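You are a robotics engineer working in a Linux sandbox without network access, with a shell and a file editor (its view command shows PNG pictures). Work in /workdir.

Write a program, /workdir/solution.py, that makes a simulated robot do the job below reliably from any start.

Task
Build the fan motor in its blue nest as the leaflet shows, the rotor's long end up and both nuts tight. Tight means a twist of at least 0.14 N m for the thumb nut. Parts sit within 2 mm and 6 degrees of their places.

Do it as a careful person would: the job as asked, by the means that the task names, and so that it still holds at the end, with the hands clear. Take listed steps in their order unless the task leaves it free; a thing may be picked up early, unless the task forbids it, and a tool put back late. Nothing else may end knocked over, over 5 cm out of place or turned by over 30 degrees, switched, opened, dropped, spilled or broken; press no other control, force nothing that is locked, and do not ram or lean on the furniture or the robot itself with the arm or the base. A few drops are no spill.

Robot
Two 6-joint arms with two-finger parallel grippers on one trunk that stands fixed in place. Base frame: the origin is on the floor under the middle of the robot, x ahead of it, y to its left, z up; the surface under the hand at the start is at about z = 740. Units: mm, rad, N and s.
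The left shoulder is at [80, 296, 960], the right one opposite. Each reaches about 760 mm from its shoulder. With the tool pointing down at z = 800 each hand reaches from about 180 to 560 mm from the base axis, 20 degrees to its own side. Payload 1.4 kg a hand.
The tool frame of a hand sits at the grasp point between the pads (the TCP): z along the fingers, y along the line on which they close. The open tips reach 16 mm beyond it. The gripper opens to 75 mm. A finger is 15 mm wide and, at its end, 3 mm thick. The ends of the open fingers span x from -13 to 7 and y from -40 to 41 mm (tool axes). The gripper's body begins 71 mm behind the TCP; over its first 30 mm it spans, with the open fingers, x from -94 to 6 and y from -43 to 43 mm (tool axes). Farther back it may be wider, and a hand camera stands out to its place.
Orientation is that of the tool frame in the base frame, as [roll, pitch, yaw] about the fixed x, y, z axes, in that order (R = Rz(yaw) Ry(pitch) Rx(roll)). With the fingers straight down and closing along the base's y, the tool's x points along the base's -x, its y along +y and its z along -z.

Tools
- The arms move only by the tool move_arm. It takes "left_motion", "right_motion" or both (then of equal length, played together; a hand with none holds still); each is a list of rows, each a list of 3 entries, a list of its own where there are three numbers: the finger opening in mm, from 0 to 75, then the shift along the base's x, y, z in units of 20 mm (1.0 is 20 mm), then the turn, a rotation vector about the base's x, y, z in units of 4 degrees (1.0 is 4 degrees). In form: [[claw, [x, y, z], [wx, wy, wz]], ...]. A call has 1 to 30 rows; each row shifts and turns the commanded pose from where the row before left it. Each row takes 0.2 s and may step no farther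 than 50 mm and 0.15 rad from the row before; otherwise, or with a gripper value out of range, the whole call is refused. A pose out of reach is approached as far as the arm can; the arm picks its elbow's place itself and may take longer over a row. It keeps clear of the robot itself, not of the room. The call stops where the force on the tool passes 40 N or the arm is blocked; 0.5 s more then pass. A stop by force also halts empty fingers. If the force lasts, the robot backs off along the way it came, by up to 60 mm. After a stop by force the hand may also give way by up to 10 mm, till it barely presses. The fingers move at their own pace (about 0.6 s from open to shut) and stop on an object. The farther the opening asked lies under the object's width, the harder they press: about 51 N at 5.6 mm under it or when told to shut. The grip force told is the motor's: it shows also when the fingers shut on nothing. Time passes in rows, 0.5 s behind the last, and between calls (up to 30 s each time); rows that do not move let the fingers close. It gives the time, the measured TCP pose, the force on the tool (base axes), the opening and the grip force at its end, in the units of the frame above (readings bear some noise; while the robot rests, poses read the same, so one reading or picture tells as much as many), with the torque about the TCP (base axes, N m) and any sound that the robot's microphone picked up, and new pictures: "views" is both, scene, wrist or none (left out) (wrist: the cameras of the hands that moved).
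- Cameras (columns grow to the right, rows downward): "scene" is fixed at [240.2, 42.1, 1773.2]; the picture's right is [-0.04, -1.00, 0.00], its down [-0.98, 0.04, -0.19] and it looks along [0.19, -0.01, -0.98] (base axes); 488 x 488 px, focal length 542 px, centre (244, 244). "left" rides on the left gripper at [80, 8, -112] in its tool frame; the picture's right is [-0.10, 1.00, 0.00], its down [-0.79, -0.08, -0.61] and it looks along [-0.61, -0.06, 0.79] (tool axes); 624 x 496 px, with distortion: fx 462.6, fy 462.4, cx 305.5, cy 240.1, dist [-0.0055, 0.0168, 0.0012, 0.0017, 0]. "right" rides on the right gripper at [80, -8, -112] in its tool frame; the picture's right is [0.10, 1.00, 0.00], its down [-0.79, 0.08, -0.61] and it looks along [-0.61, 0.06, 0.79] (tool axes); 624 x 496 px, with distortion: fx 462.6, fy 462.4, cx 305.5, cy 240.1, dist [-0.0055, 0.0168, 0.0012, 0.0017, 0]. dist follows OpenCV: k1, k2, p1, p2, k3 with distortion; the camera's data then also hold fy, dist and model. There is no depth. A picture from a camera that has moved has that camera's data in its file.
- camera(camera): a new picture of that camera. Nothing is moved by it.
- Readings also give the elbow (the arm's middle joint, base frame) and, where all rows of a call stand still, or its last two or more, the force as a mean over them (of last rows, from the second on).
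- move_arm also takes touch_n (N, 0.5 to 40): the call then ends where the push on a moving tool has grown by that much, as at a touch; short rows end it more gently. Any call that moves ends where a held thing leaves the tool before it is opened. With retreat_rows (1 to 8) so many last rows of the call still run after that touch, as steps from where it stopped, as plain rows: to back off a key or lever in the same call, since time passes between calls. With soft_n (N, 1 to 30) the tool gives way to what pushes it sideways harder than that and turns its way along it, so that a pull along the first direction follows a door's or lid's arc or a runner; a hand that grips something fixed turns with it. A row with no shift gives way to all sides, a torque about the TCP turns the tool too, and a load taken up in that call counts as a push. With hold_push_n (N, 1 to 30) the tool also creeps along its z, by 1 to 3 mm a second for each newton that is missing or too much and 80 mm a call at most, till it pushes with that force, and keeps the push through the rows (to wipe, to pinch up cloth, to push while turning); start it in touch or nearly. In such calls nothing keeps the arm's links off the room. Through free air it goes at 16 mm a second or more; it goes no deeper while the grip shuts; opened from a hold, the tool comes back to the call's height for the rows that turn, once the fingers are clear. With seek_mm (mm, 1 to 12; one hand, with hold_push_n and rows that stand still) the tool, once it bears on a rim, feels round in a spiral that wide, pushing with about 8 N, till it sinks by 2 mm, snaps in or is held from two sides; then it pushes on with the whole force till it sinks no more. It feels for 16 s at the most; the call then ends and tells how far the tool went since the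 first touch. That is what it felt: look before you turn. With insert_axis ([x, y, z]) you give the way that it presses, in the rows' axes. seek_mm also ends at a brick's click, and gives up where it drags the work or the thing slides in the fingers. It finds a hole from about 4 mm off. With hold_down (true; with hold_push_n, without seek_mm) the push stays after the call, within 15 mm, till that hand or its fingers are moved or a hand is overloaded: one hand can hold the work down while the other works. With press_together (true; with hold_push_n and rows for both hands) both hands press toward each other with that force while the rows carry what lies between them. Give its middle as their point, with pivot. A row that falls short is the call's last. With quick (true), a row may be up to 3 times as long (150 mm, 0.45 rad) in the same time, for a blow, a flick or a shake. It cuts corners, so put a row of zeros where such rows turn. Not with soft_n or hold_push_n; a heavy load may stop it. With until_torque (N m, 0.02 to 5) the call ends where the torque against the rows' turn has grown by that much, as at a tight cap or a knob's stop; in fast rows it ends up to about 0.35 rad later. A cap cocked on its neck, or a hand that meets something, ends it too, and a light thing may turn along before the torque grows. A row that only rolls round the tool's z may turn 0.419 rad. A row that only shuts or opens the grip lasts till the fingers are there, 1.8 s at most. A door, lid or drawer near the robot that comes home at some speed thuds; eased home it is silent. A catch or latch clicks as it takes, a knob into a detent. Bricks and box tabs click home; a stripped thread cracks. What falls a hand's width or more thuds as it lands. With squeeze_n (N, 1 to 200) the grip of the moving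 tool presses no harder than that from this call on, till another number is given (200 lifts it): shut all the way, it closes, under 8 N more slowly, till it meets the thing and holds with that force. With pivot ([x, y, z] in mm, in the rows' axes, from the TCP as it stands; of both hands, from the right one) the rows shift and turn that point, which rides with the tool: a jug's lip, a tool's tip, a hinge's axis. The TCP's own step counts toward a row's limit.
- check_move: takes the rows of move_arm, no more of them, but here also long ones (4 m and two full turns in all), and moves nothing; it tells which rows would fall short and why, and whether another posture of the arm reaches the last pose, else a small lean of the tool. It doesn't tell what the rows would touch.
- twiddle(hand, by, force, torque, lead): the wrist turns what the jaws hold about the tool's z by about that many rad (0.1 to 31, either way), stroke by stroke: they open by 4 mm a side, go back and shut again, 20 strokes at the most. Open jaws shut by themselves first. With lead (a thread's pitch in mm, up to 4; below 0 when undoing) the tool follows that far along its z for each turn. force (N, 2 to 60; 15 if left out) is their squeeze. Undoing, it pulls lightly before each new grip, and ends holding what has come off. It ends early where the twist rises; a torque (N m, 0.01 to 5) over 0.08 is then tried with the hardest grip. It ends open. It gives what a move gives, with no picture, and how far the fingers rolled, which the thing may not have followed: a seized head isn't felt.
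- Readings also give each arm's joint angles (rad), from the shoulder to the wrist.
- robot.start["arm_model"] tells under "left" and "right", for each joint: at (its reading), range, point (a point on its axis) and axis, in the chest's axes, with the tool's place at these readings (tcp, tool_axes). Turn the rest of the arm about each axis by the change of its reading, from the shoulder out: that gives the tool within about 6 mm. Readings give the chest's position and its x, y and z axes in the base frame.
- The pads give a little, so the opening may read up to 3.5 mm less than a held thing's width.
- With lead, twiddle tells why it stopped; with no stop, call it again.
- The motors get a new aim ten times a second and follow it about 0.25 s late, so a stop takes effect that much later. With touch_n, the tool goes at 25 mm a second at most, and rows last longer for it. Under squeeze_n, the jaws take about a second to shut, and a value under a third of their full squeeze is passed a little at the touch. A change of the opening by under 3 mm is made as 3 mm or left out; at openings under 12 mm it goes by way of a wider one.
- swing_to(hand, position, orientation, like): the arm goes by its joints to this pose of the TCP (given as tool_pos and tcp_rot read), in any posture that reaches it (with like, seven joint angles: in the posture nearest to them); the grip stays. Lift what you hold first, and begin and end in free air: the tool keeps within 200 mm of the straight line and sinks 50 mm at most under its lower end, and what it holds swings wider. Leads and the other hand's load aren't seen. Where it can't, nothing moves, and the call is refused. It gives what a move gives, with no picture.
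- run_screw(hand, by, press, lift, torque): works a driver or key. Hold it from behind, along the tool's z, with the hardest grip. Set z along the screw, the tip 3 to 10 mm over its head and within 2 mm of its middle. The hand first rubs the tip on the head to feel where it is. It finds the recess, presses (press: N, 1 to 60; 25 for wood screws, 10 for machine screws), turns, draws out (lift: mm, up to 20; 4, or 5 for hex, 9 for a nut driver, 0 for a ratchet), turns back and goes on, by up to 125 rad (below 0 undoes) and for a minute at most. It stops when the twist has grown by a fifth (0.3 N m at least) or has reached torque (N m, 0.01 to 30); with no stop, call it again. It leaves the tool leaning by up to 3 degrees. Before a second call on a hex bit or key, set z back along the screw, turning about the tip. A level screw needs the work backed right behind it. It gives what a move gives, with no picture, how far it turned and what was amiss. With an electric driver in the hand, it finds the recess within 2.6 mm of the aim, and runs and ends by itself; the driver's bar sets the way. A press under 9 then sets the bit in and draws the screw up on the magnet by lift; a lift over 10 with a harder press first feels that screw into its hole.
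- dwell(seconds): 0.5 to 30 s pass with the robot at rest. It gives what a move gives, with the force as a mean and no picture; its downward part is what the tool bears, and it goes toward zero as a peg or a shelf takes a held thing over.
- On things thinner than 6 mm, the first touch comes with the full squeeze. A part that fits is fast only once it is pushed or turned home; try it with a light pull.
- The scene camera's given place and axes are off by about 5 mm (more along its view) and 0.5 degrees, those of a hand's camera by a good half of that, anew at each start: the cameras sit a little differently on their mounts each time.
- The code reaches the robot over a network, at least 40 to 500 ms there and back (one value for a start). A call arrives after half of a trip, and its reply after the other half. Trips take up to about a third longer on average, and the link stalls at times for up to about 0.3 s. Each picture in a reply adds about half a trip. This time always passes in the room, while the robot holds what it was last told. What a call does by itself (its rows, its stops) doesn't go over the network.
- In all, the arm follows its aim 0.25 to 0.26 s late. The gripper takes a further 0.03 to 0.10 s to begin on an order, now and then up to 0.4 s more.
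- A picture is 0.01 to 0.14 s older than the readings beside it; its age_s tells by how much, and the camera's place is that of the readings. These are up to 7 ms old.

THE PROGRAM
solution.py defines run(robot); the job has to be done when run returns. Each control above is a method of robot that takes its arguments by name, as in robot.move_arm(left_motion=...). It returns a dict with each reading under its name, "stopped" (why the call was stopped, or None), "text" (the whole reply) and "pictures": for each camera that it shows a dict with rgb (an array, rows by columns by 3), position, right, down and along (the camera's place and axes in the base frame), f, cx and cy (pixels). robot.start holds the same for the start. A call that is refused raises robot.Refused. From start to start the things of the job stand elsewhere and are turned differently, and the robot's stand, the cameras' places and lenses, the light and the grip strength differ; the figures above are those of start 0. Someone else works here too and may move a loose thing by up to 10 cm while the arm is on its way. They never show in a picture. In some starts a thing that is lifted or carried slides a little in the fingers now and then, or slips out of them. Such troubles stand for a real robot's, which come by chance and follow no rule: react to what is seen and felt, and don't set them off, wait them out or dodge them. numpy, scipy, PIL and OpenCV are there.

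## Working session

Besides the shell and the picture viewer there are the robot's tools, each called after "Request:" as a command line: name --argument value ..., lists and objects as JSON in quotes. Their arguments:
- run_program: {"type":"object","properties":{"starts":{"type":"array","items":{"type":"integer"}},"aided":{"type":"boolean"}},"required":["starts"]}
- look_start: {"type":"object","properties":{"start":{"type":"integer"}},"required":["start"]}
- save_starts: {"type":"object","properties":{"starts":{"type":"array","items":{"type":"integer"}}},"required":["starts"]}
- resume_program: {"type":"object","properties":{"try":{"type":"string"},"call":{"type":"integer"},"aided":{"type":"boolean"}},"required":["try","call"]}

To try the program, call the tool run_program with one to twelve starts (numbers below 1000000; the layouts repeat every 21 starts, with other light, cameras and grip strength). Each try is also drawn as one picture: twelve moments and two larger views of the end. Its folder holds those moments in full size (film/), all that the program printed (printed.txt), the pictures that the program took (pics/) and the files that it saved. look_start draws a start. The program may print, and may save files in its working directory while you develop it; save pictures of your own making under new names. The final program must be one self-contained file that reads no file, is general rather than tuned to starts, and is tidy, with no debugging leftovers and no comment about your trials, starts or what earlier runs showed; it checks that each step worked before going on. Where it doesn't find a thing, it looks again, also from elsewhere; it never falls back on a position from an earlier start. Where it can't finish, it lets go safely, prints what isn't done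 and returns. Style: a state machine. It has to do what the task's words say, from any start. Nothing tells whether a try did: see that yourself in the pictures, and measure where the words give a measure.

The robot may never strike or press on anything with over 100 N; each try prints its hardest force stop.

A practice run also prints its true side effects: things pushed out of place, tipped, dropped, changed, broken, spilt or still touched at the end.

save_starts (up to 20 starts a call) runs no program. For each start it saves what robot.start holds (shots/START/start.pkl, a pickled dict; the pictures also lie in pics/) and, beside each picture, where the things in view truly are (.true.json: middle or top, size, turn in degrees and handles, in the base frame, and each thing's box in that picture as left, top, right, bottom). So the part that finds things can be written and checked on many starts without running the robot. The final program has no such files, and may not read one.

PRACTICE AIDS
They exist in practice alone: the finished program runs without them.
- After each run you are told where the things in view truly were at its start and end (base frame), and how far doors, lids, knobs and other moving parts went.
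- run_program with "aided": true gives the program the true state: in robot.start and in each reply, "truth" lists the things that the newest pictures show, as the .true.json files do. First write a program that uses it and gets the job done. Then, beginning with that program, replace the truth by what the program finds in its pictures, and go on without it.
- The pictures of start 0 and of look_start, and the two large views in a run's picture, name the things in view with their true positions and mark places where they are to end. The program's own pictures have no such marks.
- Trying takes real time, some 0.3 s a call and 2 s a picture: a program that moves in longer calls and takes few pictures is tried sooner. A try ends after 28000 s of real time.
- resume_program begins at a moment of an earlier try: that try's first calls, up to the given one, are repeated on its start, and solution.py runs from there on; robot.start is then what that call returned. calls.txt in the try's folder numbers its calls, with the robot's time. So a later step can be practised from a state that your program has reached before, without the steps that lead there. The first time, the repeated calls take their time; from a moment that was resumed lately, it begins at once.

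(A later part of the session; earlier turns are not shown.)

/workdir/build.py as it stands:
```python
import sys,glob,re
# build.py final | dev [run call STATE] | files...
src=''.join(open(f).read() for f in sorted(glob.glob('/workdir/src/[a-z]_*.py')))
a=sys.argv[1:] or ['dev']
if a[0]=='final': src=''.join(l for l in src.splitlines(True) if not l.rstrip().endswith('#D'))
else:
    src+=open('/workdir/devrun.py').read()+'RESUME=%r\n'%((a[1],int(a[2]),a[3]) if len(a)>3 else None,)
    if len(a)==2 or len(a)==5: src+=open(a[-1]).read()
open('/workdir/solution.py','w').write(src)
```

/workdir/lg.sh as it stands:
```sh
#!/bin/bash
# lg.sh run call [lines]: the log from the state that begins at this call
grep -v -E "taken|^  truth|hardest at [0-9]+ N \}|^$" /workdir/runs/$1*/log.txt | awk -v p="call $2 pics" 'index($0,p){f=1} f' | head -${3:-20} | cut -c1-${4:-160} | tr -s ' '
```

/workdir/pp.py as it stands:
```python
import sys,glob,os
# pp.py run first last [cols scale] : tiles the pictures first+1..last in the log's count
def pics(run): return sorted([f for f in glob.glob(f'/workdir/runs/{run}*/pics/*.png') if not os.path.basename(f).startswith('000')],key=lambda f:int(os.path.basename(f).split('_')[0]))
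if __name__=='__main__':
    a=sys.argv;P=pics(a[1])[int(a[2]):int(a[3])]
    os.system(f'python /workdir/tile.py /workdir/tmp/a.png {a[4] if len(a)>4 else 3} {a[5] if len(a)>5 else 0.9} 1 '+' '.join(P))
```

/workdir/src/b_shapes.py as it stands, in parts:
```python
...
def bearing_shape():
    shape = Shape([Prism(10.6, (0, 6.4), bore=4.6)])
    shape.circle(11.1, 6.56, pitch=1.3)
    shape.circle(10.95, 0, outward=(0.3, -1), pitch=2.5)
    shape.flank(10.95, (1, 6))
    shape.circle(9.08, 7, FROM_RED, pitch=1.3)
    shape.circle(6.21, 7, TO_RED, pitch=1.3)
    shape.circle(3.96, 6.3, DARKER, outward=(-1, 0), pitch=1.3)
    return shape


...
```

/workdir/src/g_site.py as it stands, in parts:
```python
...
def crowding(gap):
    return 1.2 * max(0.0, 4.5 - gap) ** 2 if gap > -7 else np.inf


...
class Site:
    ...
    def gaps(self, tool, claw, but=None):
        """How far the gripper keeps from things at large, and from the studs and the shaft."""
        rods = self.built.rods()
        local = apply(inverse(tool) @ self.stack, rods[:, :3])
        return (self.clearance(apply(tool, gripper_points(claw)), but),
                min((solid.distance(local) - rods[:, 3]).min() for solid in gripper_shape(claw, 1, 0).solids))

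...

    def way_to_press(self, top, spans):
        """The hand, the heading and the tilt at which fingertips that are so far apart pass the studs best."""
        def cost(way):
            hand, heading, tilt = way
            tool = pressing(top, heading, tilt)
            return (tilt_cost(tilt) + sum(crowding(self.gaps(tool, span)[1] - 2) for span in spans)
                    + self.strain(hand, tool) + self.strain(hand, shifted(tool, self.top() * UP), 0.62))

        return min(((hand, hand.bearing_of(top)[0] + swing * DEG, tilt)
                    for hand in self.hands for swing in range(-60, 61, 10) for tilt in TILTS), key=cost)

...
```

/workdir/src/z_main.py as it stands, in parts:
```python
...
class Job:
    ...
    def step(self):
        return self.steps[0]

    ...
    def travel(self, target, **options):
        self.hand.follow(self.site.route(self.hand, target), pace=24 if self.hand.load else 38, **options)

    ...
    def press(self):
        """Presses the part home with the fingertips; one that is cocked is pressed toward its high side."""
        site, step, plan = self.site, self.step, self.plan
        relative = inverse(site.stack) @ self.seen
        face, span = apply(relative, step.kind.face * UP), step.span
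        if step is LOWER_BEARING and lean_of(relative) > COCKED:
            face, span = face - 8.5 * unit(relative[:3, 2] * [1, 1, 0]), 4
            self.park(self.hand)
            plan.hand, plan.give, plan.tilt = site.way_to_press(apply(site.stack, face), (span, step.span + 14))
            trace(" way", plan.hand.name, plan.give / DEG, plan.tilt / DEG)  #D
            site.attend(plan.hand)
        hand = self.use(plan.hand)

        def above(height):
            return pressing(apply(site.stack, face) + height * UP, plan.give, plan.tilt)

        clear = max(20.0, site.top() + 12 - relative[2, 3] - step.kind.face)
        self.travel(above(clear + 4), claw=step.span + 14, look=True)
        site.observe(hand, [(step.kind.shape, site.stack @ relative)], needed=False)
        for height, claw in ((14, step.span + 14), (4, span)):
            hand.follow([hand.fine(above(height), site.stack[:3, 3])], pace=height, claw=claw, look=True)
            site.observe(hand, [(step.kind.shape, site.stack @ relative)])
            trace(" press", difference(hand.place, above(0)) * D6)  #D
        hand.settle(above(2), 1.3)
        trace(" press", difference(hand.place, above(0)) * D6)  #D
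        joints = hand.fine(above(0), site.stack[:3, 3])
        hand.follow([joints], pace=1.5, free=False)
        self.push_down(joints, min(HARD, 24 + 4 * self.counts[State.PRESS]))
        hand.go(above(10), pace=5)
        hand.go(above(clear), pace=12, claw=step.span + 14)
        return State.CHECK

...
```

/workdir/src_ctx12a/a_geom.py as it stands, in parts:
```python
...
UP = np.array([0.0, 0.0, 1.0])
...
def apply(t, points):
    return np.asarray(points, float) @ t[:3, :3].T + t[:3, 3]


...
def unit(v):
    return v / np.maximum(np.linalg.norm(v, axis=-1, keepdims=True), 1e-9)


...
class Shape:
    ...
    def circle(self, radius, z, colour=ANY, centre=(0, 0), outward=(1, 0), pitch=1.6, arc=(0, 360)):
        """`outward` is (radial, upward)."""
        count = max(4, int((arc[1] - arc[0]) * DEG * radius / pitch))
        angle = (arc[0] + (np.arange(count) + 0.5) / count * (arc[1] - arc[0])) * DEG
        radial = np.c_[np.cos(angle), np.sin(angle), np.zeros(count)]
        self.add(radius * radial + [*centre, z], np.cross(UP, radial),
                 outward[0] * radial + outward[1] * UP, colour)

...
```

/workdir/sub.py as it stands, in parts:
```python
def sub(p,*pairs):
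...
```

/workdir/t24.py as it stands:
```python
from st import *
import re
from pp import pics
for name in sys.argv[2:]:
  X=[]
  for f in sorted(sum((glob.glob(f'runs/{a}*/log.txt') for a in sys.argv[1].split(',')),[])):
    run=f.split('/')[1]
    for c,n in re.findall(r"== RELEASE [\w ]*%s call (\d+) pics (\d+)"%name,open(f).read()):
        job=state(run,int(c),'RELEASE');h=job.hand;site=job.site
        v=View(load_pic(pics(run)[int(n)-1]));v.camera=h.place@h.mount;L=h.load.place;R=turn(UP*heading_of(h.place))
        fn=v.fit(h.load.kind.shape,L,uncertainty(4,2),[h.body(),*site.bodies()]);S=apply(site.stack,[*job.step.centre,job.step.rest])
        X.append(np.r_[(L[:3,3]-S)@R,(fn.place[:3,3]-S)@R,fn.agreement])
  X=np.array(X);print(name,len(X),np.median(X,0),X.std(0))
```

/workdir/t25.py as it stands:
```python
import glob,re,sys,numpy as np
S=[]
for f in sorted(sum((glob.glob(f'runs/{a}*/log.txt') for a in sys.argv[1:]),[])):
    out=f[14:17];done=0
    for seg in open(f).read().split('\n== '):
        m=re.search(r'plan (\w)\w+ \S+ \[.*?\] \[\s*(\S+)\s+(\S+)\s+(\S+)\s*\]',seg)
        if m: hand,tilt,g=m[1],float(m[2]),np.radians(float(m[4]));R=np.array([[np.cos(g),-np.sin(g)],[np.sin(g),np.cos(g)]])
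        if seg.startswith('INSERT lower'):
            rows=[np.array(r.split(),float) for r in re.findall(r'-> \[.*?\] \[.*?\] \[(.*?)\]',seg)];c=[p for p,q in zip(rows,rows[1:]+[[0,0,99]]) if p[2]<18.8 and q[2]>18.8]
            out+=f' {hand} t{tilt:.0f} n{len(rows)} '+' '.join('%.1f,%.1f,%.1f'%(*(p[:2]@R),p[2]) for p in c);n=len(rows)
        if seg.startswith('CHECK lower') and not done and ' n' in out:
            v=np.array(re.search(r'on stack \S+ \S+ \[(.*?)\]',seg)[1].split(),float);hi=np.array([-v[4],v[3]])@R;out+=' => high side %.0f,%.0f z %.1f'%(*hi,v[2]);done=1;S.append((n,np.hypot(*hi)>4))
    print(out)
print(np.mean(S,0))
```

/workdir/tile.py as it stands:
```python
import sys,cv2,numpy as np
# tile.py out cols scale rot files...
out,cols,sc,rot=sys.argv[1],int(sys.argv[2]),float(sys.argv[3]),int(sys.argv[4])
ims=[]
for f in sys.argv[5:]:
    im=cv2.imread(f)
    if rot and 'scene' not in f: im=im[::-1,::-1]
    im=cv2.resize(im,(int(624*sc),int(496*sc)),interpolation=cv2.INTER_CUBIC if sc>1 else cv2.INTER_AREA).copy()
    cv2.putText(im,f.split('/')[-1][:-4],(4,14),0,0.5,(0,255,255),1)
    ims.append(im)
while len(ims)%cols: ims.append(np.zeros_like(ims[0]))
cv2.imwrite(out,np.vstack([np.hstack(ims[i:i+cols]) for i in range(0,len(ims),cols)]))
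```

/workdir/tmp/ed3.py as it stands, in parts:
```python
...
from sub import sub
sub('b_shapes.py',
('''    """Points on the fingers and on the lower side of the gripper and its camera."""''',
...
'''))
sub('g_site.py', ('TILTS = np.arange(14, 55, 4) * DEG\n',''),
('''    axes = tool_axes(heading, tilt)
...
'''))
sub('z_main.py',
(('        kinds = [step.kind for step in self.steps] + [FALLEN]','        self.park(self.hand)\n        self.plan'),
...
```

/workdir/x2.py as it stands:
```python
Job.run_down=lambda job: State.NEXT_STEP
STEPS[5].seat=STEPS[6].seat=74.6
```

```bash
cd /workdir && sed -i "s/and not done and ' n' in out/and not done and ' n' in out and 'on stack' in seg/" t25.py && python t25.py 084 074 071 070
```

```text
121 l t18 n5 0.1,-0.1,17.0 => high side -1,-0 z 14.4
122 l t22 n5 0.7,-0.1,17.2 => high side -1,-0 z 14.2
123 l t26 n14 0.8,-0.4,18.0 0.4,-0.1,18.0 => high side -1,0 z 14.7
124 l t18 n5 -0.4,-0.2,17.3 => high side -13,-7 z 17.4
126 l t18 n7 0.7,-0.0,17.0 => high side 0,0 z 15.9
127 l t18 n5 0.4,-0.5,17.7 => high side -0,-0 z 14.6
128 l t26 n5 0.4,0.3,17.2 => high side -1,1 z 14.8
129 l t18 n5 -0.1,0.1,17.2 => high side -2,-1 z 15.8
130 l t26 n5 0.0,0.1,17.4 => high side -1,-1 z 15.3
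131 l t30 n6 0.8,-0.1,17.5 => high side -1,-0 z 16.2
132 l t34 n6 0.1,-0.1,17.4 => high side -1,-1 z 15.3
133 l t26 n13 -0.9,-0.6,18.0 0.7,-0.0,17.3 => high side 1,-0 z 14.1
134 l t30 n5 0.7,0.2,17.7 => high side 0,-1 z 14.7
135 l t18 n5 -0.1,-0.0,17.5 => high side -0,0 z 14.8
136 l t18 n5 -0.1,0.1,17.5 => high side -1,-0 z 16.3
137 l t22 n5 0.2,0.1,17.8 => high side -7,-0 z 15.7
138 l t26 n5 -0.1,0.0,17.7 => high side -1,1 z 14.9
139 l t26 n5 0.3,0.1,17.3 => high side -1,0 z 14.2
140 l t34 n6 0.0,0.3,17.5 => high side 2,-1 z 15.0
141 l t18 n5 0.8,-0.1,17.6 => high side -1,0 z 14.4
142 l t18 n5 0.1,-0.2,18.0 => high side 1,0 z 15.7
143 l t22 n5 -0.2,-0.1,17.3 => high side -6,-0 z 14.7
144 l t26 n5 0.7,0.1,18.2 => high side -1,-0 z 14.9
145 l t18 n5 0.4,-0.0,18.3 => high side -1,-0 z 14.4
147 l t18 n5 0.5,0.2,17.6 => high side -0,1 z 14.3
148 l t18 n5 0.3,-0.4,17.2 => high side -0,-1 z 14.7
149 l t26 n11 -0.3,-0.1,17.6 => high side -3,-0 z 14.7
150 l t18 n8 0.7,0.3,17.5 => high side -0,1 z 15.3
151 l t26 n7 0.5,-0.4,18.1 => high side -10,-6 z 16.2
152 l t30 n5 0.5,0.2,17.2 => high side 0,0 z 15.3
153 l t34 n6 -0.0,-0.3,16.6 => high side 0,-0 z 14.5
154 l t26 n5 0.0,0.1,16.9 => high side -0,1 z 15.0
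155 l t30 n5 -0.1,0.0,17.4 => high side -2,-0 z 14.6
156 l t18 n6 -0.5,-0.2,17.7 => high side 0,1 z 14.6
157 l t18 n5 -0.3,-0.1,18.3 => high side -4,-7 z 15.3
158 l t22 n5 0.3,-0.2,17.0 => high side -1,0 z 15.2
171 l t18 n5 0.4,0.1,17.8 => high side -1,-1 z 14.3
172 l t26 n5 0.2,-0.3,17.9 => high side -8,-1 z 15.4
174 l t34 n13 1.1,0.4,18.2 -0.1,0.2,18.1 => high side 1,4 z 15.2
175 l t26 n23 0.7,-0.0,18.4 0.6,-0.0,18.5 1.0,-0.6,18.5 0.3,0.7,18.3 => high side -0,3 z 14.8
176 l t30 n29 0.8,1.0,18.0 1.4,-0.4,18.0 0.8,-0.9,18.0 1.0,0.7,18.1 0.2,-0.9,18.0 => high side -9,-3 z 15.3
177 l t18 n5 0.2,-0.6,17.4 => high side 0,1 z 16.1
178 l t18 n5 0.2,0.2,18.2 => high side 0,-0 z 14.4
179 l t22 n5 0.3,-0.0,17.4 => high side 0,-1 z 14.3
182 l t34 n5 -0.4,0.1,17.2 => high side -0,-1 z 14.0
183 l t18 n5 -0.3,-0.1,18.1 => high side -5,1 z 15.3
184 l t18 n11 0.4,0.8,17.7 0.3,0.1,17.5 => high side -0,-0 z 14.4
194 l t26 n21 2.1,0.2,18.5 2.0,0.2,18.4 0.4,-0.7,18.4 => high side -3,-3 z 16.1
[7.22916667 0.1875    ]
```

```bash
cd /workdir && grep -n -A12 "def bearing_shape" src/b_shapes.py && python - <<'E'
from sub import sub
sub('b_shapes.py',("shape.circle(11.1, 6.56,","shape.circle(11.02, 6.56,"),("shape.circle(10.95, 0, outward","shape.circle(10.9, 0, outward"))
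sub('g_site.py',("sum(crowding(self.gaps(tool, span)[1] - 2) for span in spans)","sum(crowding(self.gaps(tool, span)[1]) for span in spans)"))
sub('z_main.py',("""        face, span = apply(relative, step.kind.face * UP), step.span
""","""        face, span, wide = apply(relative, step.kind.face * UP), step.span, step.span + 14
"""),
("face, span = face - 8.5 * unit(relative[:3, 2] * [1, 1, 0]), 4\n","face, span, wide = face - 8.5 * unit(relative[:3, 2] * [1, 1, 0]), 4, 4\n"),
("site.way_to_press(apply(site.stack, face), (span, step.span + 14))","site.way_to_press(apply(site.stack, face), span)"),
("self.travel(above(clear + 4), claw=step.span + 14, look=True)","self.travel(above(clear + 4), claw=wide, look=True)"),
("((14, step.span + 14), (4, span))","((14, wide), (4, span))"),
("pace=12, claw=step.span + 14)","pace=12, claw=wide)"))
sub('g_site.py',("def way_to_press(self, top, spans):","def way_to_press(self, top, span):"),("fingertips that are so far apart pass","fingertips `span` apart pass"),
("sum(crowding(self.gaps(tool, span)[1]) for span in spans)","crowding(self.gaps(tool, span)[1] - 4)"))
E
python t24.py 084,074 bearing; python build.py dev 084_start176 86 PRESS x11.py
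```

```text
119:def bearing_shape():
120-    shape = Shape([Prism(10.6, (0, 6.4), bore=4.6)])
121-    shape.circle(11.1, 6.56, pitch=1.3)
122-    shape.circle(10.95, 0, outward=(0.3, -1), pitch=2.5)
123-    shape.flank(10.95, (1, 6))
124-    shape.circle(9.08, 7, FROM_RED, pitch=1.3)
125-    shape.circle(6.21, 7, TO_RED, pitch=1.3)
126-    shape.circle(3.96, 6.3, DARKER, outward=(-1, 0), pitch=1.3)
127-    return shape
128-
129-
130-def rounded_slab(half, z, bore=0.0):
131-    return [Prism((half, 23), z, square=True, bore=bore), Prism((23, half), z, square=True, bore=bore),
bearing 24 [ 0.93 -0.02 -0.3   0.72 -0.01 -0.28  0.94] [0.51 0.17 0.36 0.52 0.17 0.33 0.04]
```

Request:
resume_program --try "084_start176" --call 86 --aided true

```text
start 176: the program ran to its end; ended at 187 s after 18 calls; force stops 0; side effects: none; picture: runs/086_start176/film.png
truly, at the start (base frame, mm): ball bearing middle [688.0, 43.0, 743.0], turned -108.0 degrees; ball bearing middle [368.0, 77.0, 743.0], turned 169.0 degrees; wound stator middle [531.0, 164.0, 758.0], turned 123.0 degrees; rotor middle [414.0, 21.0, 786.0], turned 66.0 degrees; front motor bracket middle [426.0, -86.0, 752.0], turned -178.0 degrees; thumb nut middle [465.0, 79.0, 746.0], turned 5.0 degrees; thumb nut middle [368.0, -227.0, 746.0], turned -146.0 degrees; rear motor bracket middle [535.0, -10.0, 783.0], turned -90.0 degrees
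truly, at the end (base frame, mm): ball bearing middle [688.0, 43.0, 743.0], turned -108.0 degrees; ball bearing middle [535.0, -10.0, 758.0], turned 162.0 degrees; wound stator middle [531.0, 164.0, 758.0], turned 123.0 degrees; rotor middle [414.0, 21.0, 786.0], turned 66.0 degrees; front motor bracket middle [426.0, -86.0, 752.0], turned -178.0 degrees; thumb nut middle [465.0, 79.0, 746.0], turned 5.0 degrees; thumb nut middle [368.0, -227.0, 746.0], turned -146.0 degrees; rear motor bracket middle [535.0, -10.0, 783.0], turned -90.0 degrees; motor leaflet middle [819.0, -77.0, 873.0], turned -91.0 degrees
step done: lower bearing
```

```bash
cd /workdir && cut -c1-150 runs/086*/log.txt | head -30; python build.py dev x2.py
```

```text
== PRESS lower bearing call 86 pics 0 t 0 real 0
 way right 45.947483683446094 34.0
[0.94/123][0.92/183][0.99/293][0.88/190] press [-1.54 -1.4  13.23  0.48  0.37 -0.09]
[0.99/309][0.88/176] press [-0.78 -0.91  5.41  0.42  0.49 -0.05]
 press [ 1.37  0.58  4.7   0.73 -0.07  0.09]
  pushed 28 [2.1, 0.3, 25.3]

== CHECK lower bearing call 103 pics 3 t 184.8 real 30
[0.97/176][0.95/226] on stack 0.9 153 [-0.21  0.   14.25 -0.14 -0.01 -0.  ]

== NEXT_STEP lower bearing call 104 pics 4 t 186.7 real 31
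  truth [('ball bear', 688.0, 43.0, 0.0, 0), ('ball bear', 535.0, -10.0, 14.0, 0), ('wound sta', 531.0, 164.0, 0.0, 0), ('rotor', 414.0, 21.0, 0.0, 0)
```

Request:
run_program --starts '[180,181,185,186,187,189,190,191,192,193,195,196]' --aided true

```text
start 180: the program ran to its end; ended at 522 s after 224 calls; force stops 0; side effects: none; picture: runs/087_start180/film.png
truly, at the start (base frame, mm): ball bearing middle [523.0, -116.0, 743.0], turned -78.0 degrees; ball bearing middle [310.0, 13.0, 743.0], turned 24.0 degrees; wound stator middle [588.0, 111.0, 758.0], turned 162.0 degrees; rotor middle [507.0, -344.0, 786.0], turned 135.0 degrees; front motor bracket middle [355.0, -60.0, 752.0], turned -50.0 degrees; thumb nut middle [404.0, 43.0, 746.0], turned 129.0 degrees; thumb nut middle [380.0, -211.0, 746.0], turned 22.0 degrees; rear motor bracket middle [535.0, -10.0, 783.0], turned -90.0 degrees
truly, at the end (base frame, mm): wound stator middle [534.0, -10.0, 780.0], turned -180.0 degrees; rotor middle [535.0, -10.0, 796.0], turned 171.0 degrees; front motor bracket middle [535.0, -10.0, 802.0], turned -90.0 degrees; thumb nut middle [511.0, 13.0, 821.0], turned 125.0 degrees; thumb nut middle [558.0, -33.0, 821.0], turned 53.0 degrees; rear motor bracket middle [535.0, -10.0, 783.0], turned -90.0 degrees
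The motor is built and both nuts are tight.

start 181: the program ran to its end; ended at 490 s after 262 calls; force stops 0; side effects: none; picture: runs/087_start181/film.png
truly, at the start (base frame, mm): ball bearing middle [382.0, 135.0, 743.0], turned 10.0 degrees; ball bearing middle [594.0, 199.0, 743.0], turned 114.0 degrees; wound stator middle [604.0, 95.0, 758.0], turned 164.0 degrees; rotor middle [418.0, -258.0, 786.0], turned -180.0 degrees; front motor bracket middle [430.0, -124.0, 752.0], turned 14.0 degrees; thumb nut middle [359.0, -1.0, 746.0], turned 126.0 degrees; thumb nut middle [418.0, -200.0, 746.0], turned -31.0 degrees; rear motor bracket middle [535.0, -10.0, 783.0], turned -90.0 degrees
truly, at the end (base frame, mm): wound stator middle [535.0, -11.0, 780.0], turned 179.0 degrees; rotor middle [535.0, -10.0, 796.0], turned -163.0 degrees; front motor bracket middle [535.0, -10.0, 802.0], turned -1.0 degrees; thumb nut middle [512.0, 13.0, 821.0], turned 138.0 degrees; thumb nut middle [558.0, -34.0, 821.0], turned -15.0 degrees; rear motor bracket middle [535.0, -10.0, 783.0], turned -91.0 degrees
The motor is built and both nuts are tight.

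start 185: the program ran to its end; ended at 618 s after 312 calls; force stops 0; side effects: none; picture: runs/087_start185/film.png
truly, at the start (base frame, mm): ball bearing middle [420.0, 45.0, 743.0], turned 137.0 degrees; ball bearing middle [439.0, 317.0, 743.0], turned 74.0 degrees; wound stator middle [318.0, 209.0, 758.0], turned -63.0 degrees; rotor middle [602.0, 20.0, 786.0], turned 76.0 degrees; front motor bracket middle [439.0, -249.0, 752.0], turned 156.0 degrees; thumb nut middle [499.0, -63.0, 746.0], turned -63.0 degrees; thumb nut middle [515.0, -119.0, 746.0], turned 158.0 degrees; rear motor bracket middle [535.0, 40.0, 783.0], turned -90.0 degrees
truly, at the end (base frame, mm): wound stator middle [535.0, 40.0, 780.0], turned 1.0 degrees; front motor bracket middle [535.0, 41.0, 802.0], turned -180.0 degrees; thumb nut middle [558.0, 17.0, 821.0], turned -50.0 degrees; rear motor bracket middle [535.0, 40.0, 783.0], turned -90.0 degrees
Trouble: stopped in row 4 (left hand): the held thing left the tool; the commanded pose is now the measured one.
Trouble: the thumb nut is no longer where it was.
The motor is built and both nuts are tight.

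start 186: the program ran to its end; ended at 576 s after 285 calls; force stops 0; side effects: none; picture: runs/087_start186/film.png
truly, at the start (base frame, mm): ball bearing middle [625.0, 250.0, 743.0], turned 173.0 degrees; ball bearing middle [517.0, -14.0, 743.0], turned -42.0 degrees; wound stator middle [395.0, 327.0, 758.0], turned -100.0 degrees; rotor middle [425.0, -32.0, 786.0], turned 118.0 degrees; front motor bracket middle [562.0, -166.0, 752.0], turned -21.0 degrees; thumb nut middle [507.0, 192.0, 746.0], turned 14.0 degrees; thumb nut middle [531.0, -247.0, 746.0], turned -146.0 degrees
truly, at the end (base frame, mm): wound stator middle [535.0, 90.0, 780.0], turned -90.0 degrees; rotor middle [535.0, 90.0, 796.0], turned 133.0 degrees; front motor bracket middle [535.0, 90.0, 802.0], turned 90.0 degrees; thumb nut middle [558.0, 67.0, 821.0], turned 0.0 degrees; thumb nut middle [511.0, 114.0, 821.0], turned -90.0 degrees
The motor is built and both nuts are tight.

start 187: the program ran to its end; ended at 561 s after 291 calls; force stops 0; side effects: none; picture: runs/087_start187/film.png
truly, at the start (base frame, mm): ball bearing middle [427.0, 136.0, 743.0], turned -53.0 degrees; ball bearing middle [461.0, -22.0, 743.0], turned 72.0 degrees; wound stator middle [437.0, 206.0, 758.0], turned -118.0 degrees; rotor middle [513.0, 210.0, 786.0], turned 77.0 degrees; front motor bracket middle [544.0, -271.0, 752.0], turned 171.0 degrees; thumb nut middle [617.0, 113.0, 746.0], turned 152.0 degrees; thumb nut middle [471.0, -136.0, 746.0], turned -158.0 degrees
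truly, at the end (base frame, mm): wound stator middle [535.0, 90.0, 780.0], turned -90.0 degrees; rotor middle [535.0, 91.0, 796.0], turned 61.0 degrees; front motor bracket middle [535.0, 90.0, 802.0], turned -90.0 degrees; thumb nut middle [511.0, 113.0, 821.0], turned 136.0 degrees; thumb nut middle [558.0, 67.0, 821.0], turned -135.0 degrees
The motor is built and both nuts are tight.

start 189: the program ran to its end; ended at 1007 s after 444 calls; force stops 0; side effects: none; picture: runs/087_start189/film.png
truly, at the start (base frame, mm): ball bearing middle [375.0, 290.0, 743.0], turned 59.0 degrees; ball bearing middle [471.0, 242.0, 743.0], turned 153.0 degrees; wound stator middle [564.0, 305.0, 758.0], turned -24.0 degrees; rotor middle [667.0, 159.0, 786.0], turned -28.0 degrees; front motor bracket middle [454.0, -231.0, 752.0], turned 71.0 degrees; thumb nut middle [640.0, 85.0, 746.0], turned -143.0 degrees; thumb nut middle [513.0, -36.0, 746.0], turned 20.0 degrees; rear motor bracket middle [535.0, 90.0, 783.0], turned -90.0 degrees
truly, at the end (base frame, mm): wound stator middle [535.0, 91.0, 780.0], turned 0.0 degrees; rotor middle [535.0, 91.0, 796.0], turned -67.0 degrees; front motor bracket middle [535.0, 91.0, 802.0], turned -180.0 degrees; thumb nut middle [512.0, 114.0, 821.0], turned -135.0 degrees; thumb nut middle [558.0, 67.0, 821.0], turned 36.0 degrees
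Trouble: stopped in row 5 (left hand): the held thing left the tool; the commanded pose is now the measured one.
Trouble: stopped in row 6 (left hand): the held thing left the tool; the commanded pose is now the measured one.
The motor is built and both nuts are tight.

start 190: the program ran to its end; ended at 573 s after 286 calls; force stops 0; side effects: none; picture: runs/087_start190/film.png
truly, at the start (base frame, mm): ball bearing middle [447.0, 117.0, 743.0], turned 10.0 degrees; ball bearing middle [554.0, 414.0, 743.0], turned 34.0 degrees; wound stator middle [650.0, 172.0, 758.0], turned -180.0 degrees; rotor middle [419.0, 237.0, 786.0], turned -60.0 degrees; front motor bracket middle [553.0, -96.0, 752.0], turned 109.0 degrees; thumb nut middle [331.0, 111.0, 746.0], turned -154.0 degrees; thumb nut middle [543.0, -180.0, 746.0], turned -48.0 degrees; rear motor bracket middle [535.0, 190.0, 783.0], turned -90.0 degrees
truly, at the end (base frame, mm): wound stator middle [534.0, 190.0, 780.0], turned -179.0 degrees; rotor middle [534.0, 190.0, 796.0], turned -66.0 degrees; front motor bracket middle [534.0, 190.0, 802.0], turned -180.0 degrees; thumb nut middle [558.0, 166.0, 821.0], turned -126.0 degrees; thumb nut middle [511.0, 213.0, 821.0], turned 8.0 degrees; rear motor bracket middle [535.0, 190.0, 783.0], turned -90.0 degrees
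Trouble: the stator is no longer where it was.
The motor is built and both nuts are tight.

start 191: the program ran to its end; ended at 444 s after 238 calls; force stops 0; side effects: none; picture: runs/087_start191/film.png
truly, at the start (base frame, mm): ball bearing middle [653.0, -1.0, 743.0], turned -92.0 degrees; ball bearing middle [451.0, 244.0, 743.0], turned 97.0 degrees; wound stator middle [550.0, 179.0, 758.0], turned 141.0 degrees; rotor middle [651.0, 152.0, 786.0], turned 0.0 degrees; front motor bracket middle [400.0, -45.0, 752.0], turned 44.0 degrees; thumb nut middle [461.0, 170.0, 746.0], turned -140.0 degrees; thumb nut middle [542.0, -231.0, 746.0], turned 5.0 degrees; rear motor bracket middle [535.0, 40.0, 783.0], turned -90.0 degrees
truly, at the end (base frame, mm): wound stator middle [535.0, 40.0, 780.0], turned 180.0 degrees; rotor middle [535.0, 40.0, 796.0], turned -14.0 degrees; front motor bracket middle [534.0, 40.0, 802.0], turned 90.0 degrees; thumb nut middle [558.0, 17.0, 821.0], turned -141.0 degrees; thumb nut middle [512.0, 63.0, 821.0], turned 14.0 degrees
The motor is built and both nuts are tight.

start 192: the program ran to its end; ended at 453 s after 237 calls; force stops 0; side effects: none; picture: runs/087_start192/film.png
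truly, at the start (base frame, mm): ball bearing middle [472.0, 294.0, 743.0], turned -137.0 degrees; ball bearing middle [496.0, -4.0, 743.0], turned 70.0 degrees; wound stator middle [631.0, 168.0, 758.0], turned -161.0 degrees; rotor middle [515.0, -62.0, 786.0], turned -133.0 degrees; front motor bracket middle [390.0, -64.0, 752.0], turned 76.0 degrees; thumb nut middle [582.0, 289.0, 746.0], turned -27.0 degrees; thumb nut middle [424.0, 184.0, 746.0], turned -149.0 degrees; rear motor bracket middle [535.0, 140.0, 783.0], turned -90.0 degrees
truly, at the end (base frame, mm): wound stator middle [535.0, 139.0, 780.0], turned 179.0 degrees; rotor middle [535.0, 139.0, 796.0], turned -112.0 degrees; front motor bracket middle [535.0, 139.0, 802.0], turned 90.0 degrees; thumb nut middle [558.0, 116.0, 821.0], turned -43.0 degrees; thumb nut middle [512.0, 163.0, 821.0], turned -149.0 degrees; rear motor bracket middle [535.0, 140.0, 783.0], turned -90.0 degrees
The motor is built and both nuts are tight.

start 193: the program ran to its end; ended at 753 s after 397 calls; force stops 0; side effects: none; picture: runs/087_start193/film.png
truly, at the start (base frame, mm): ball bearing middle [394.0, -120.0, 743.0], turned -128.0 degrees; ball bearing middle [458.0, 155.0, 743.0], turned -105.0 degrees; wound stator middle [564.0, 141.0, 758.0], turned 31.0 degrees; rotor middle [668.0, 31.0, 786.0], turned 56.0 degrees; front motor bracket middle [362.0, -219.0, 752.0], turned 57.0 degrees; thumb nut middle [449.0, -50.0, 746.0], turned -62.0 degrees; thumb nut middle [336.0, -56.0, 746.0], turned -129.0 degrees; rear motor bracket middle [535.0, -10.0, 783.0], turned -90.0 degrees
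truly, at the end (base frame, mm): wound stator middle [535.0, -10.0, 780.0], turned 90.0 degrees; rotor middle [535.0, -10.0, 796.0], turned 40.0 degrees; front motor bracket middle [535.0, -10.0, 802.0], turned -1.0 degrees; thumb nut middle [512.0, 14.0, 821.0], turned -52.0 degrees; thumb nut middle [558.0, -33.0, 821.0], turned -127.0 degrees; rear motor bracket middle [535.0, -10.0, 783.0], turned -91.0 degrees
Trouble: the stator does not go in.
Trouble: the stator does not go in.
The motor is built and both nuts are tight.

start 195: the program ran to its end; ended at 938 s after 451 calls; force stops 0; side effects: none; picture: runs/087_start195/film.png
truly, at the start (base frame, mm): ball bearing middle [424.0, -34.0, 743.0], turned -44.0 degrees; ball bearing middle [519.0, 102.0, 743.0], turned 67.0 degrees; wound stator middle [565.0, 215.0, 758.0], turned -113.0 degrees; rotor middle [461.0, 23.0, 786.0], turned -98.0 degrees; front motor bracket middle [548.0, -287.0, 752.0], turned -144.0 degrees; thumb nut middle [431.0, 91.0, 746.0], turned -148.0 degrees; thumb nut middle [600.0, 130.0, 746.0], turned 106.0 degrees; rear motor bracket middle [585.0, -10.0, 783.0], turned -90.0 degrees
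truly, at the end (base frame, mm): wound stator middle [585.0, -10.0, 780.0], turned -89.0 degrees; rotor middle [585.0, -10.0, 796.0], turned -102.0 degrees; front motor bracket middle [585.0, -10.0, 802.0], turned 180.0 degrees; thumb nut middle [738.0, 23.0, 748.0], turned 177.0 degrees; thumb nut middle [608.0, -33.0, 821.0], turned 82.0 degrees; rear motor bracket middle [585.0, -10.0, 783.0], turned -89.0 degrees
Trouble: the bearing is no longer where it was.
Trouble: stopped in row 6 (right hand): the held thing left the tool; the commanded pose is now the measured one.
Trouble: no hand can bring the thumb nut to its place.
Trouble: no hand can bring the thumb nut to its place.
Trouble: no thumb nut is to be seen on the bench.
Trouble: no thumb nut is to be seen on the bench.
Trouble: no hand can bring the thumb nut to its place.
Trouble: no thumb nut is to be seen on the bench.
Trouble: no thumb nut is to be seen on the bench.
Trouble: no thumb nut is to be seen on the bench.
Trouble: no hand can bring the thumb nut to its place.
Trouble: no thumb nut is to be seen on the bench.
Not done: second nut.

start 196: the program ran to its end; ended at 474 s after 241 calls; force stops 0; side effects: none; picture: runs/087_start196/film.png
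truly, at the start (base frame, mm): ball bearing middle [628.0, -36.0, 743.0], turned 79.0 degrees; ball bearing middle [508.0, 285.0, 743.0], turned 90.0 degrees; wound stator middle [552.0, 144.0, 758.0], turned 84.0 degrees; rotor middle [653.0, -165.0, 786.0], turned -140.0 degrees; front motor bracket middle [458.0, -261.0, 752.0], turned 138.0 degrees; thumb nut middle [485.0, 122.0, 746.0], turned -124.0 degrees; thumb nut middle [435.0, -109.0, 746.0], turned 109.0 degrees; rear motor bracket middle [535.0, -10.0, 783.0], turned -90.0 degrees
truly, at the end (base frame, mm): wound stator middle [534.0, -10.0, 780.0], turned 89.0 degrees; rotor middle [535.0, -10.0, 796.0], turned -130.0 degrees; front motor bracket middle [535.0, -9.0, 802.0], turned 89.0 degrees; thumb nut middle [512.0, 13.0, 821.0], turned -139.0 degrees; thumb nut middle [558.0, -33.0, 821.0], turned 109.0 degrees; rear motor bracket middle [535.0, -10.0, 783.0], turned -90.0 degrees
The motor is built and both nuts are tight.
```

```bash
cd /workdir && python sm.py 087; python t21.py 087; python t25.py 087
```

```text
087_start180: || FINISH t 517.8 real 560
087_start181: | lower bearing inse@28+30 | rotor inse@126+10~2/-2~2/-2~2/-2 | upper bearing inse@157+23 || FINISH t 486.0 real 634
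087_start185: | lower bearing find@0+6 inse@34+16 regr@50+17 | stator surv@79+15 inse@102+1{ 103 stopped in row 4 (left hand): the held thing left the tool; the c}<<stopped in row 4 (left hand): the held thing left the tool; >> reco@103+2 surv@106+22 | upper bearing inse@195+24 | first nut pick@260+2<<the thumb nut is no longer where it was>> reco@262+1 || FINISH t 614.5 real 770
087_start186: | lower bearing regr@36+18 | upper bearing pick@133+12 | front bracket set_@173+10 | second nut set_@252+10 || FINISH t 572.2 real 658
087_start187: | lower bearing pick@20+15 inse@35+27 regr@62+18 | front bracket set_@195+9 inse@220+17 || FINISH t 557.1 real 664
087_start189: | rotor pick@91+14 inse@105+1{ 106 stopped in row 5 (left hand): the held thing left the tool; the c}<<stopped in row 5 (left hand): the held thing left the tool; >> reco@106+2 surv@109+22 set_@139+10~2/-2 surv@149+22 rais@182+17{ 192 stopped in row 1 (left hand): the held thing left the tool; the c}~8/8 set_@199+10 inse@224+1{ 225 stopped in row 6 (left hand): the held thing left the tool; the c}<<stopped in row 6 (left hand): the held thing left the tool; >> reco@225+2 surv@228+22 rais@255+7~9/7 set_@262+10 | upper bearing inse@315+24 | front bracket set_@359+10 || FINISH t 1003.8 real 1069
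087_start190: | lower bearing regr@36+16 | stator pick@69+3<<the stator is no longer where it was>> reco@72+1 | front bracket set_@176+10 inse@200+10~3/-2 | second nut set_@253+9 || FINISH t 570.4 real 644
087_start191: | rotor pick@96+13 | first nut pick@189+12 || FINISH t 440.3 real 551
087_start192: | lower bearing regr@35+15 | upper bearing inse@135+19 || FINISH t 450.1 real 570
087_start193: | lower bearing regr@35+20 | stator inse@81+49~8/29<<the stator does not go in>> reco@130+2 inse@132+57<<the stator does not go in>> reco@189+2 set_@191+8~14/26 | rotor pick@234+14 inse@248+9~2/-2 | upper bearing inse@278+21 || FINISH t 749.7 real 939
087_start195: | lower bearing regr@38+15 | rotor inse@103+9~2/-2~2/-2 | upper bearing pick@124+1<<the bearing is no longer where it was>> reco@125+1 | front bracket inse@171+12~2/2 | first nut inse@203+1{ 204 stopped in row 6 (right hand): the held thing left the tool; the }<<stopped in row 6 (right hand): the held thing left the tool;>> reco@204+2 surv@231+21 | second nut surv@275+6<<no hand can bring the thumb nut to its place>> reco@281+2 surv@284+6<<no hand can bring the thumb nut to its place>> reco@290+2 surv@293+21<<no thumb nut is to be seen on the bench>> reco@314+2 surv@317+20<<no thumb nut is to be seen on the bench>> reco@337+2 surv@340+6<<no hand can bring the thumb nut to its place>> reco@346+2 surv@349+20<<no thumb nut is to be seen on the bench>> reco@369+2 surv@372+21<<no thumb nut is to be seen on the bench>> reco@393+2 surv@396+20<<no thumb nut is to be seen on the bench>> reco@416+2 surv@419+6<<no hand can bring the thumb nut to its place>> reco@425+2 surv@428+20<<no thumb nut is to be seen on the bench>> give@448+0 || GIVE_UP t 933.3 real 920
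087_start196: | lower bearing regr@36+23 | rotor inse@114+9~2/-2 | upper bearing pick@135+14~3/-0 || FINISH t 470.0 real 563
nut 24 mean [-0.58 -0.07] sd [0.49 0.32] pecks [ 0 22  2]
 corr 1.0 [5.  1.2] [-0.55 -0.35] [0.25 0.05]
bearing 12 mean [-0.14 -0.1 ] sd [1.83 0.33] pecks [ 0 12]
180 l t26 n5 0.3,-0.0,17.4 => high side -0,1 z 14.5
181 l t30 n26 1.9,0.3,18.3 1.3,0.8,18.3 1.5,-0.3,18.3 0.6,0.3,18.3 => high side -1,-0 z 16.0
185 l t22 n14 1.1,0.5,18.2 0.6,0.3,18.0 => high side -1,1 z 13.9
186 l t26 n5 -0.4,-0.4,17.6 => high side -1,1 z 15.1
187 l t18 n23 0.8,-0.0,18.4 0.4,-0.1,18.5 0.4,-1.1,17.9 -0.5,0.4,18.1 => high side -3,2 z 14.9
189 l t18 n5 0.4,-0.1,17.4 => high side 1,-0 z 15.5
190 l t18 n6 0.1,0.1,18.4 => high side 0,-1 z 14.7
191 l t26 n8 0.4,0.2,18.3 => high side 3,1 z 15.9
192 l t18 n5 -0.2,0.1,18.1 => high side 0,0 z 14.9
193 l t26 n5 -0.1,0.3,17.2 => high side 0,-1 z 14.9
195 l t34 n6 0.4,0.1,17.9 => high side 0,1 z 15.5
196 l t26 n6 0.6,0.0,17.1 => high side 0,0 z 14.1
[9.5 0. ]
numpy/lib/_function_base_impl.py:571: RuntimeWarning: Mean of empty slice.
  avg = a.mean(axis, **keepdims_kw)
numpy/_core/_methods.py:136: RuntimeWarning: invalid value encountered in divide
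  ret = um.true_divide(
numpy/lib/_function_base_impl.py:3057: RuntimeWarning: Degrees of freedom <= 0 for slice
  c = cov(x, y, rowvar, dtype=dtype)
numpy/lib/_function_base_impl.py:2914: RuntimeWarning: divide by zero encountered in divide
  c *= np.true_divide(1, fact)
numpy/lib/_function_base_impl.py:2914: RuntimeWarning: invalid value encountered in multiply
  c *= np.true_divide(1, fact)
Traceback (most recent call last):
  File "/workdir/t21.py", line 18, in <module>
    B=np.array([(x[5],x[7]) for x in v if x[7] is not None]);print(' corr',np.corrcoef(B.T)[0,1].round(2),np.polyfit(B[:,1],B[:,0],1).round(2),B.mean(0).round(2),B.std(0).round(2))
                                                                           ~~~~~~~~~~~~~~~~^^^^^
IndexError: invalid index to scalar variable.
```

```bash
cd /workdir && ./lg.sh 087_start195 188 26 190; ./lg.sh 087_start193 68 34 190
```

```text
== CHECK front bracket call 188 pics 120 t 380.9 real 478
[0.89/62][0.78/245] on stack 0.87 307 [ 0.47 -0.32 50.99 -0.1 -0.14 0.84]
== NEXT_STEP front bracket call 189 pics 121 t 383.0 real 481
== SURVEY first nut call 189 pics 121 t 383.0 real 481
 chart [('thumb nut', 436.0, 119.0), ('thumb nut', 606.0, 151.0)]
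 plan right 16.4 [436.14 118.85 740. ] [34. 45. 28.11] None 18
== PICK first nut call 195 pics 126 t 396.8 real 492
 see 0.87 [ 0.16 0.16 0.43 0.06 -0.01 -0. ] miss [-11.83 -14.79 49.19 0.41 -0.53 -0.3 ]
 see 0.81 [-1.2 0.44 0.8 0.05 -0.04 -0.03] miss [-2.02 -1.31 14.68 0.27 -0.07 0.1 ]
 see 0.91 [ 0.64 -0.61 0.51 0.06 -0.01 -0. ] miss [-0.29 -1.45 3.65 -0.05 0.29 -0.26]
 see 0.82 [-0.15 -0.28 -0.24 0.03 -0.02 0. ] miss [-0.3 -0.35 0.59 -0.06 0.09 -0. ]
 closed 15.8 [ 7.96 -0.02 20.24]
[h0.87] at [ 7.85 0.01 20.37]
== INSERT first nut call 203 pics 131 t 412.0 real 506
 { 204 stopped in row 6 (right hand): the held thing left the tool; the commanded pose is now the measured one }
TROUBLE INSERT stopped in row 6 (right hand): the held thing left the tool; the commanded pose is now the measured one
== RECOVER first nut call 204 pics 132 t 414.9 real 509
== CHECK first nut call 206 pics 132 t 416.9 real 510
[0.97/79][0.76/540] on stack 0.15 117 [ 0.61 -0.17 82.36 3.15 1.49 0. ]
== SURVEY first nut call 208 pics 133 t 420.1 real 513
 chart [('thumb nut', 603.0, 149.0), ('thumb nut', 415.0, 93.0)]
 plan right 17.4 [415.08 92.85 740. ] [34. 45. 21.71] None 18
== PICK first nut call 214 pics 138 t 433.6 real 524
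 see 0.68 [ 1.11 -2.78 -0.51 -0. 0.01 0. ] miss [-14.97 -13.06 45.23 0.18 -0.14 -0.03]
 see 0.62 [ 1.54 -0.43 -0.67 0.03 0.02 0.03] miss [-5.14 -1.25 13.27 -0.25 0.26 0.19]
 see 0.6 [-0.26 0.49 -0.73 -0. -0.02 -0.01] miss [-1.26 0.86 3.08 -0.29 0.18 0.18]
```

```bash
cd /workdir && ./lg.sh 087_start195 214 26 190; grep -A42 "== PICK stator" runs/087_start193/log.txt | grep . | head -40 | tr -s ' ' | cut -c1-170; python pp.py 087_start195 138 148 5 0.6
```

```text
== PICK first nut call 214 pics 138 t 433.6 real 524
 see 0.68 [ 1.11 -2.78 -0.51 -0. 0.01 0. ] miss [-14.97 -13.06 45.23 0.18 -0.14 -0.03]
 see 0.62 [ 1.54 -0.43 -0.67 0.03 0.02 0.03] miss [-5.14 -1.25 13.27 -0.25 0.26 0.19]
 see 0.6 [-0.26 0.49 -0.73 -0. -0.02 -0.01] miss [-1.26 0.86 3.08 -0.29 0.18 0.18]
 see 0.66 [ 0.5 -0.17 -0.04 -0. -0.01 -0.01] miss [-0.4 0.15 0.4 -0.15 -0.18 0.06]
 closed 15.8 [ 7.66 -0.59 20.09]
[h0.49] at [ 7.04 -0.03 19.9 ]
== INSERT first nut call 223 pics 143 t 450.4 real 537
[h0.46][0.00/0][0.71/275] hover (0.9397432228365807, 120.62342062856806)
[h0.46][0.94/16][0.68/488] -> [92.62] [0.3 0.6 0.1] [-1.5 -0.8 90.8] 
[h0.44][0.82/40][0.67/531] -> [81.3] [ 0.6 0.2 -0.2] [ 0.3 0.1 79.1] 
[h0.42][0.86/43][0.70/542] -> [79.3 74.8] [ 0.7 -0. 0.2] [ 0.4 0.6 75.7] 
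== RELEASE first nut call 227 pics 147 t 460.3 real 552
== CHECK first nut call 230 pics 147 t 464.1 real 559
[0.97/105][0.75/558] on stack 0.14 119 [ 0.47 -0.11 82.04 2.57 0.63 0. ]
== SURVEY first nut call 231 pics 148 t 466.1 real 561
 chart [('thumb nut', 605.0, 151.0)]
 plan left 32.1 [605.24 150.81 740. ] [ 42. -15. -30.63] None 18
== PICK first nut call 252 pics 166 t 513.5 real 598
 see 0.94 [-1.09 -2.38 -0.07 -0.01 -0.04 -0. ] miss [-19.7 6.32 46.61 -0.16 -0.05 -0.36]
 see 0.9 [-0.05 -0.29 0.31 -0.01 -0.03 0.01] miss [-3.72 2.97 15.24 -0.2 -0.1 -0.38]
 see 0.76 [ 0.54 1.21 0.09 -0.03 -0.01 -0.02] miss [-0.69 2.62 3.04 -0.09 -0.2 0. ]
 see 0.78 [ 0.11 0.07 -0.28 -0.01 -0. 0. ] miss [ 0.65 0.52 -0.09 -0.15 -0.13 -0.1 ]
 closed 15.8 [11.13 -0.25 18.26]
[h0.80] at [10.87 0.18 18.16]
== INSERT first nut call 260 pics 171 t 529.1 real 610
== PICK stator call 73 pics 40 t 134.2 real 140
 see 0.94 [ 0.44 -0. 0.78 0.21 0.14 0.43] miss [-8.84 17.62 48.95 0.1 -0.33 0.52]
 see 0.92 [ 0.13 -0.22 0.76 0.12 0.02 0.05] miss [-2.26 2.6 26.67 -0.09 -0.09 -0.17]
 see 0.86 [ 0.17 -0.24 0.05 -0.03 -0.06 -0.07] miss [ 1.05 0.17 2.25 -0.05 0.2 0.05]
 { 78 taken }
 see 0.84 [ 0.16 -0.15 0.75 -0.02 -0.04 -0.02] miss [ 0.55 0.48 -0.36 -0.1 -0.05 0.06]
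 closed 57.9 [ 5.14 -0.2 27.22]
[h0.87] at [ 5.13 0.11 26.86]
== INSERT stator call 81 pics 45 t 149.0 real 153
 slid [ 4.86 -0.13 -6.63 0. 28.61 -0.1 ][h0.53][0.90/126][0.82/257] hover (9.994173625904175, 97.97340316668453)
[h0.47][0.77/70][0.63/106] -> [80.5] [ 1.1 1. -0.1] [-1.8 2.6 75.3] 
[h0.49][0.97/63][0.68/97] -> [72.] [-0.2 -0.4 0.9] [-1.9 1.5 74.7] 
[h0.51][0.95/64][0.63/101] -> [71.5 67. ] [ 0.6 -1.2 -0.1] [ 2.1 2.4 72.6] 
[h0.53][0.98/64][0.85/116] -> [72.14] [-0.4 -0.1 -0. ] [ 5.1 2.7 71.2] -2.0
[h0.49][0.89/65][0.74/120] -> [70.7] [-0.1 -0.2 1.1] [ 4.9 2. 71.1] -2.0
[h0.51][0.84/62][0.64/94] -> [70.58] [ 0.1 -1.1 0.6] [-1.1 1.9 74.4] -2.0
 -> [77.5] [ 0.9 -0.3 0.4] [-1.2 2.1 76.2] 
[h0.50][0.93/57][0.63/93] -> [73.5] [ 1. -0.5 0.2] [-0.5 1.7 76.4] 
[h0.50][0.97/66][0.62/100] -> [71.5 67. ] [ 0.5 -1.2 0.6] [ 2.4 2.2 72.9] 
[h0.54][0.98/64][0.80/119] -> [72.4] [0.5 0.4 0.4] [ 3.3 2.2 72.4] -2.0
[h0.50][0.92/66][0.63/93] -> [71.94] [-0.3 -0.8 0.2] [ 2.1 2.2 73.4] -2.0
[h0.51][0.94/63][0.64/94] -> [72.93] [-0.6 -0.2 0.3] [ 2. 2.2 73.5] -2.0
 -> [77.5] [ 0.1 -0.2 0.3] [ 1.3 2.6 75.4] 
[h0.47][0.97/68][0.62/93] -> [73.5] [ 0.1 -0.1 0.4] [ 0.8 2. 74.2] 
[h0.55][0.98/63][0.87/115] -> [71.5 67. ] [0. 0.6 0.9] [ 2.8 2.2 72.5] 
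[h0.53][0.97/60][0.83/113] -> [72.04] [ 0.2 -0.1 0.2] [ 3.6 2.4 72.2] -2.0
[h0.57](!)[0.90/58][0.85/111] -> [71.67] [0. 0.3 0.2] [ 3.4 2.4 72.2] -2.0
[h0.52][0.91/43][0.90/90] -> [71.73] [0.1 0.2 0.4] [ 4. 2.3 72.2] -2.0
 -> [77.5] [0.4 0. 0.4] [ 0.6 3.5 75.8] 
[h0.51][0.84/32][0.71/123] -> [73.5] [-0.3 0.1 0.2] [ 4.9 2. 70.8] 
[h0.49][0.44/64][0.66/137] -> [71.5 67. ] [ 0. -0.7 1.3] [ 0.8 1.5 71.7] 
[h0.49][0.42/69][0.65/151] -> [71.22] [-0.4 -0.5 0.4] [ 0.5 1.7 71.1] -2.0
[h0.53][0.42/142][0.69/163] -> [70.65] [-0.3 -0.7 0.2] [-0. 1.8 71.2] -2.0
[h0.55][0.47/68][0.65/150] -> [70.73] [ 0.2 -1. 0. ] [ 0.2 1.7 71.2] -2.0
 -> [77.5] [ 0. 0.2 -0. ] [-3.6 1.3 76.1] 
[h0.54][0.61/56][0.68/149] -> [73.5] [ 0.6 -0.9 0.7] [-3.3 1.4 71.8] 
[h0.51][0.92/39][0.68/146] -> [71.5 67. ] [ 0.3 -0.6 -0.4] [ 1.5 1.9 71. ] 
[h0.52][0.88/50][0.63/91] -> [70.5] [ 0.8 -0.3 0.2] [-1.5 1.7 75.4] -2.0
[h0.49][0.79/58][0.71/146] -> [74.89] [ 0.4 -0.2 -0.8] [ 2.4 1.9 70.9] -2.0
[h0.53][0.79/56][0.67/95] -> [70.36] [1. 0.1 0.2] [-2.8 1.5 75.3] -2.0
```

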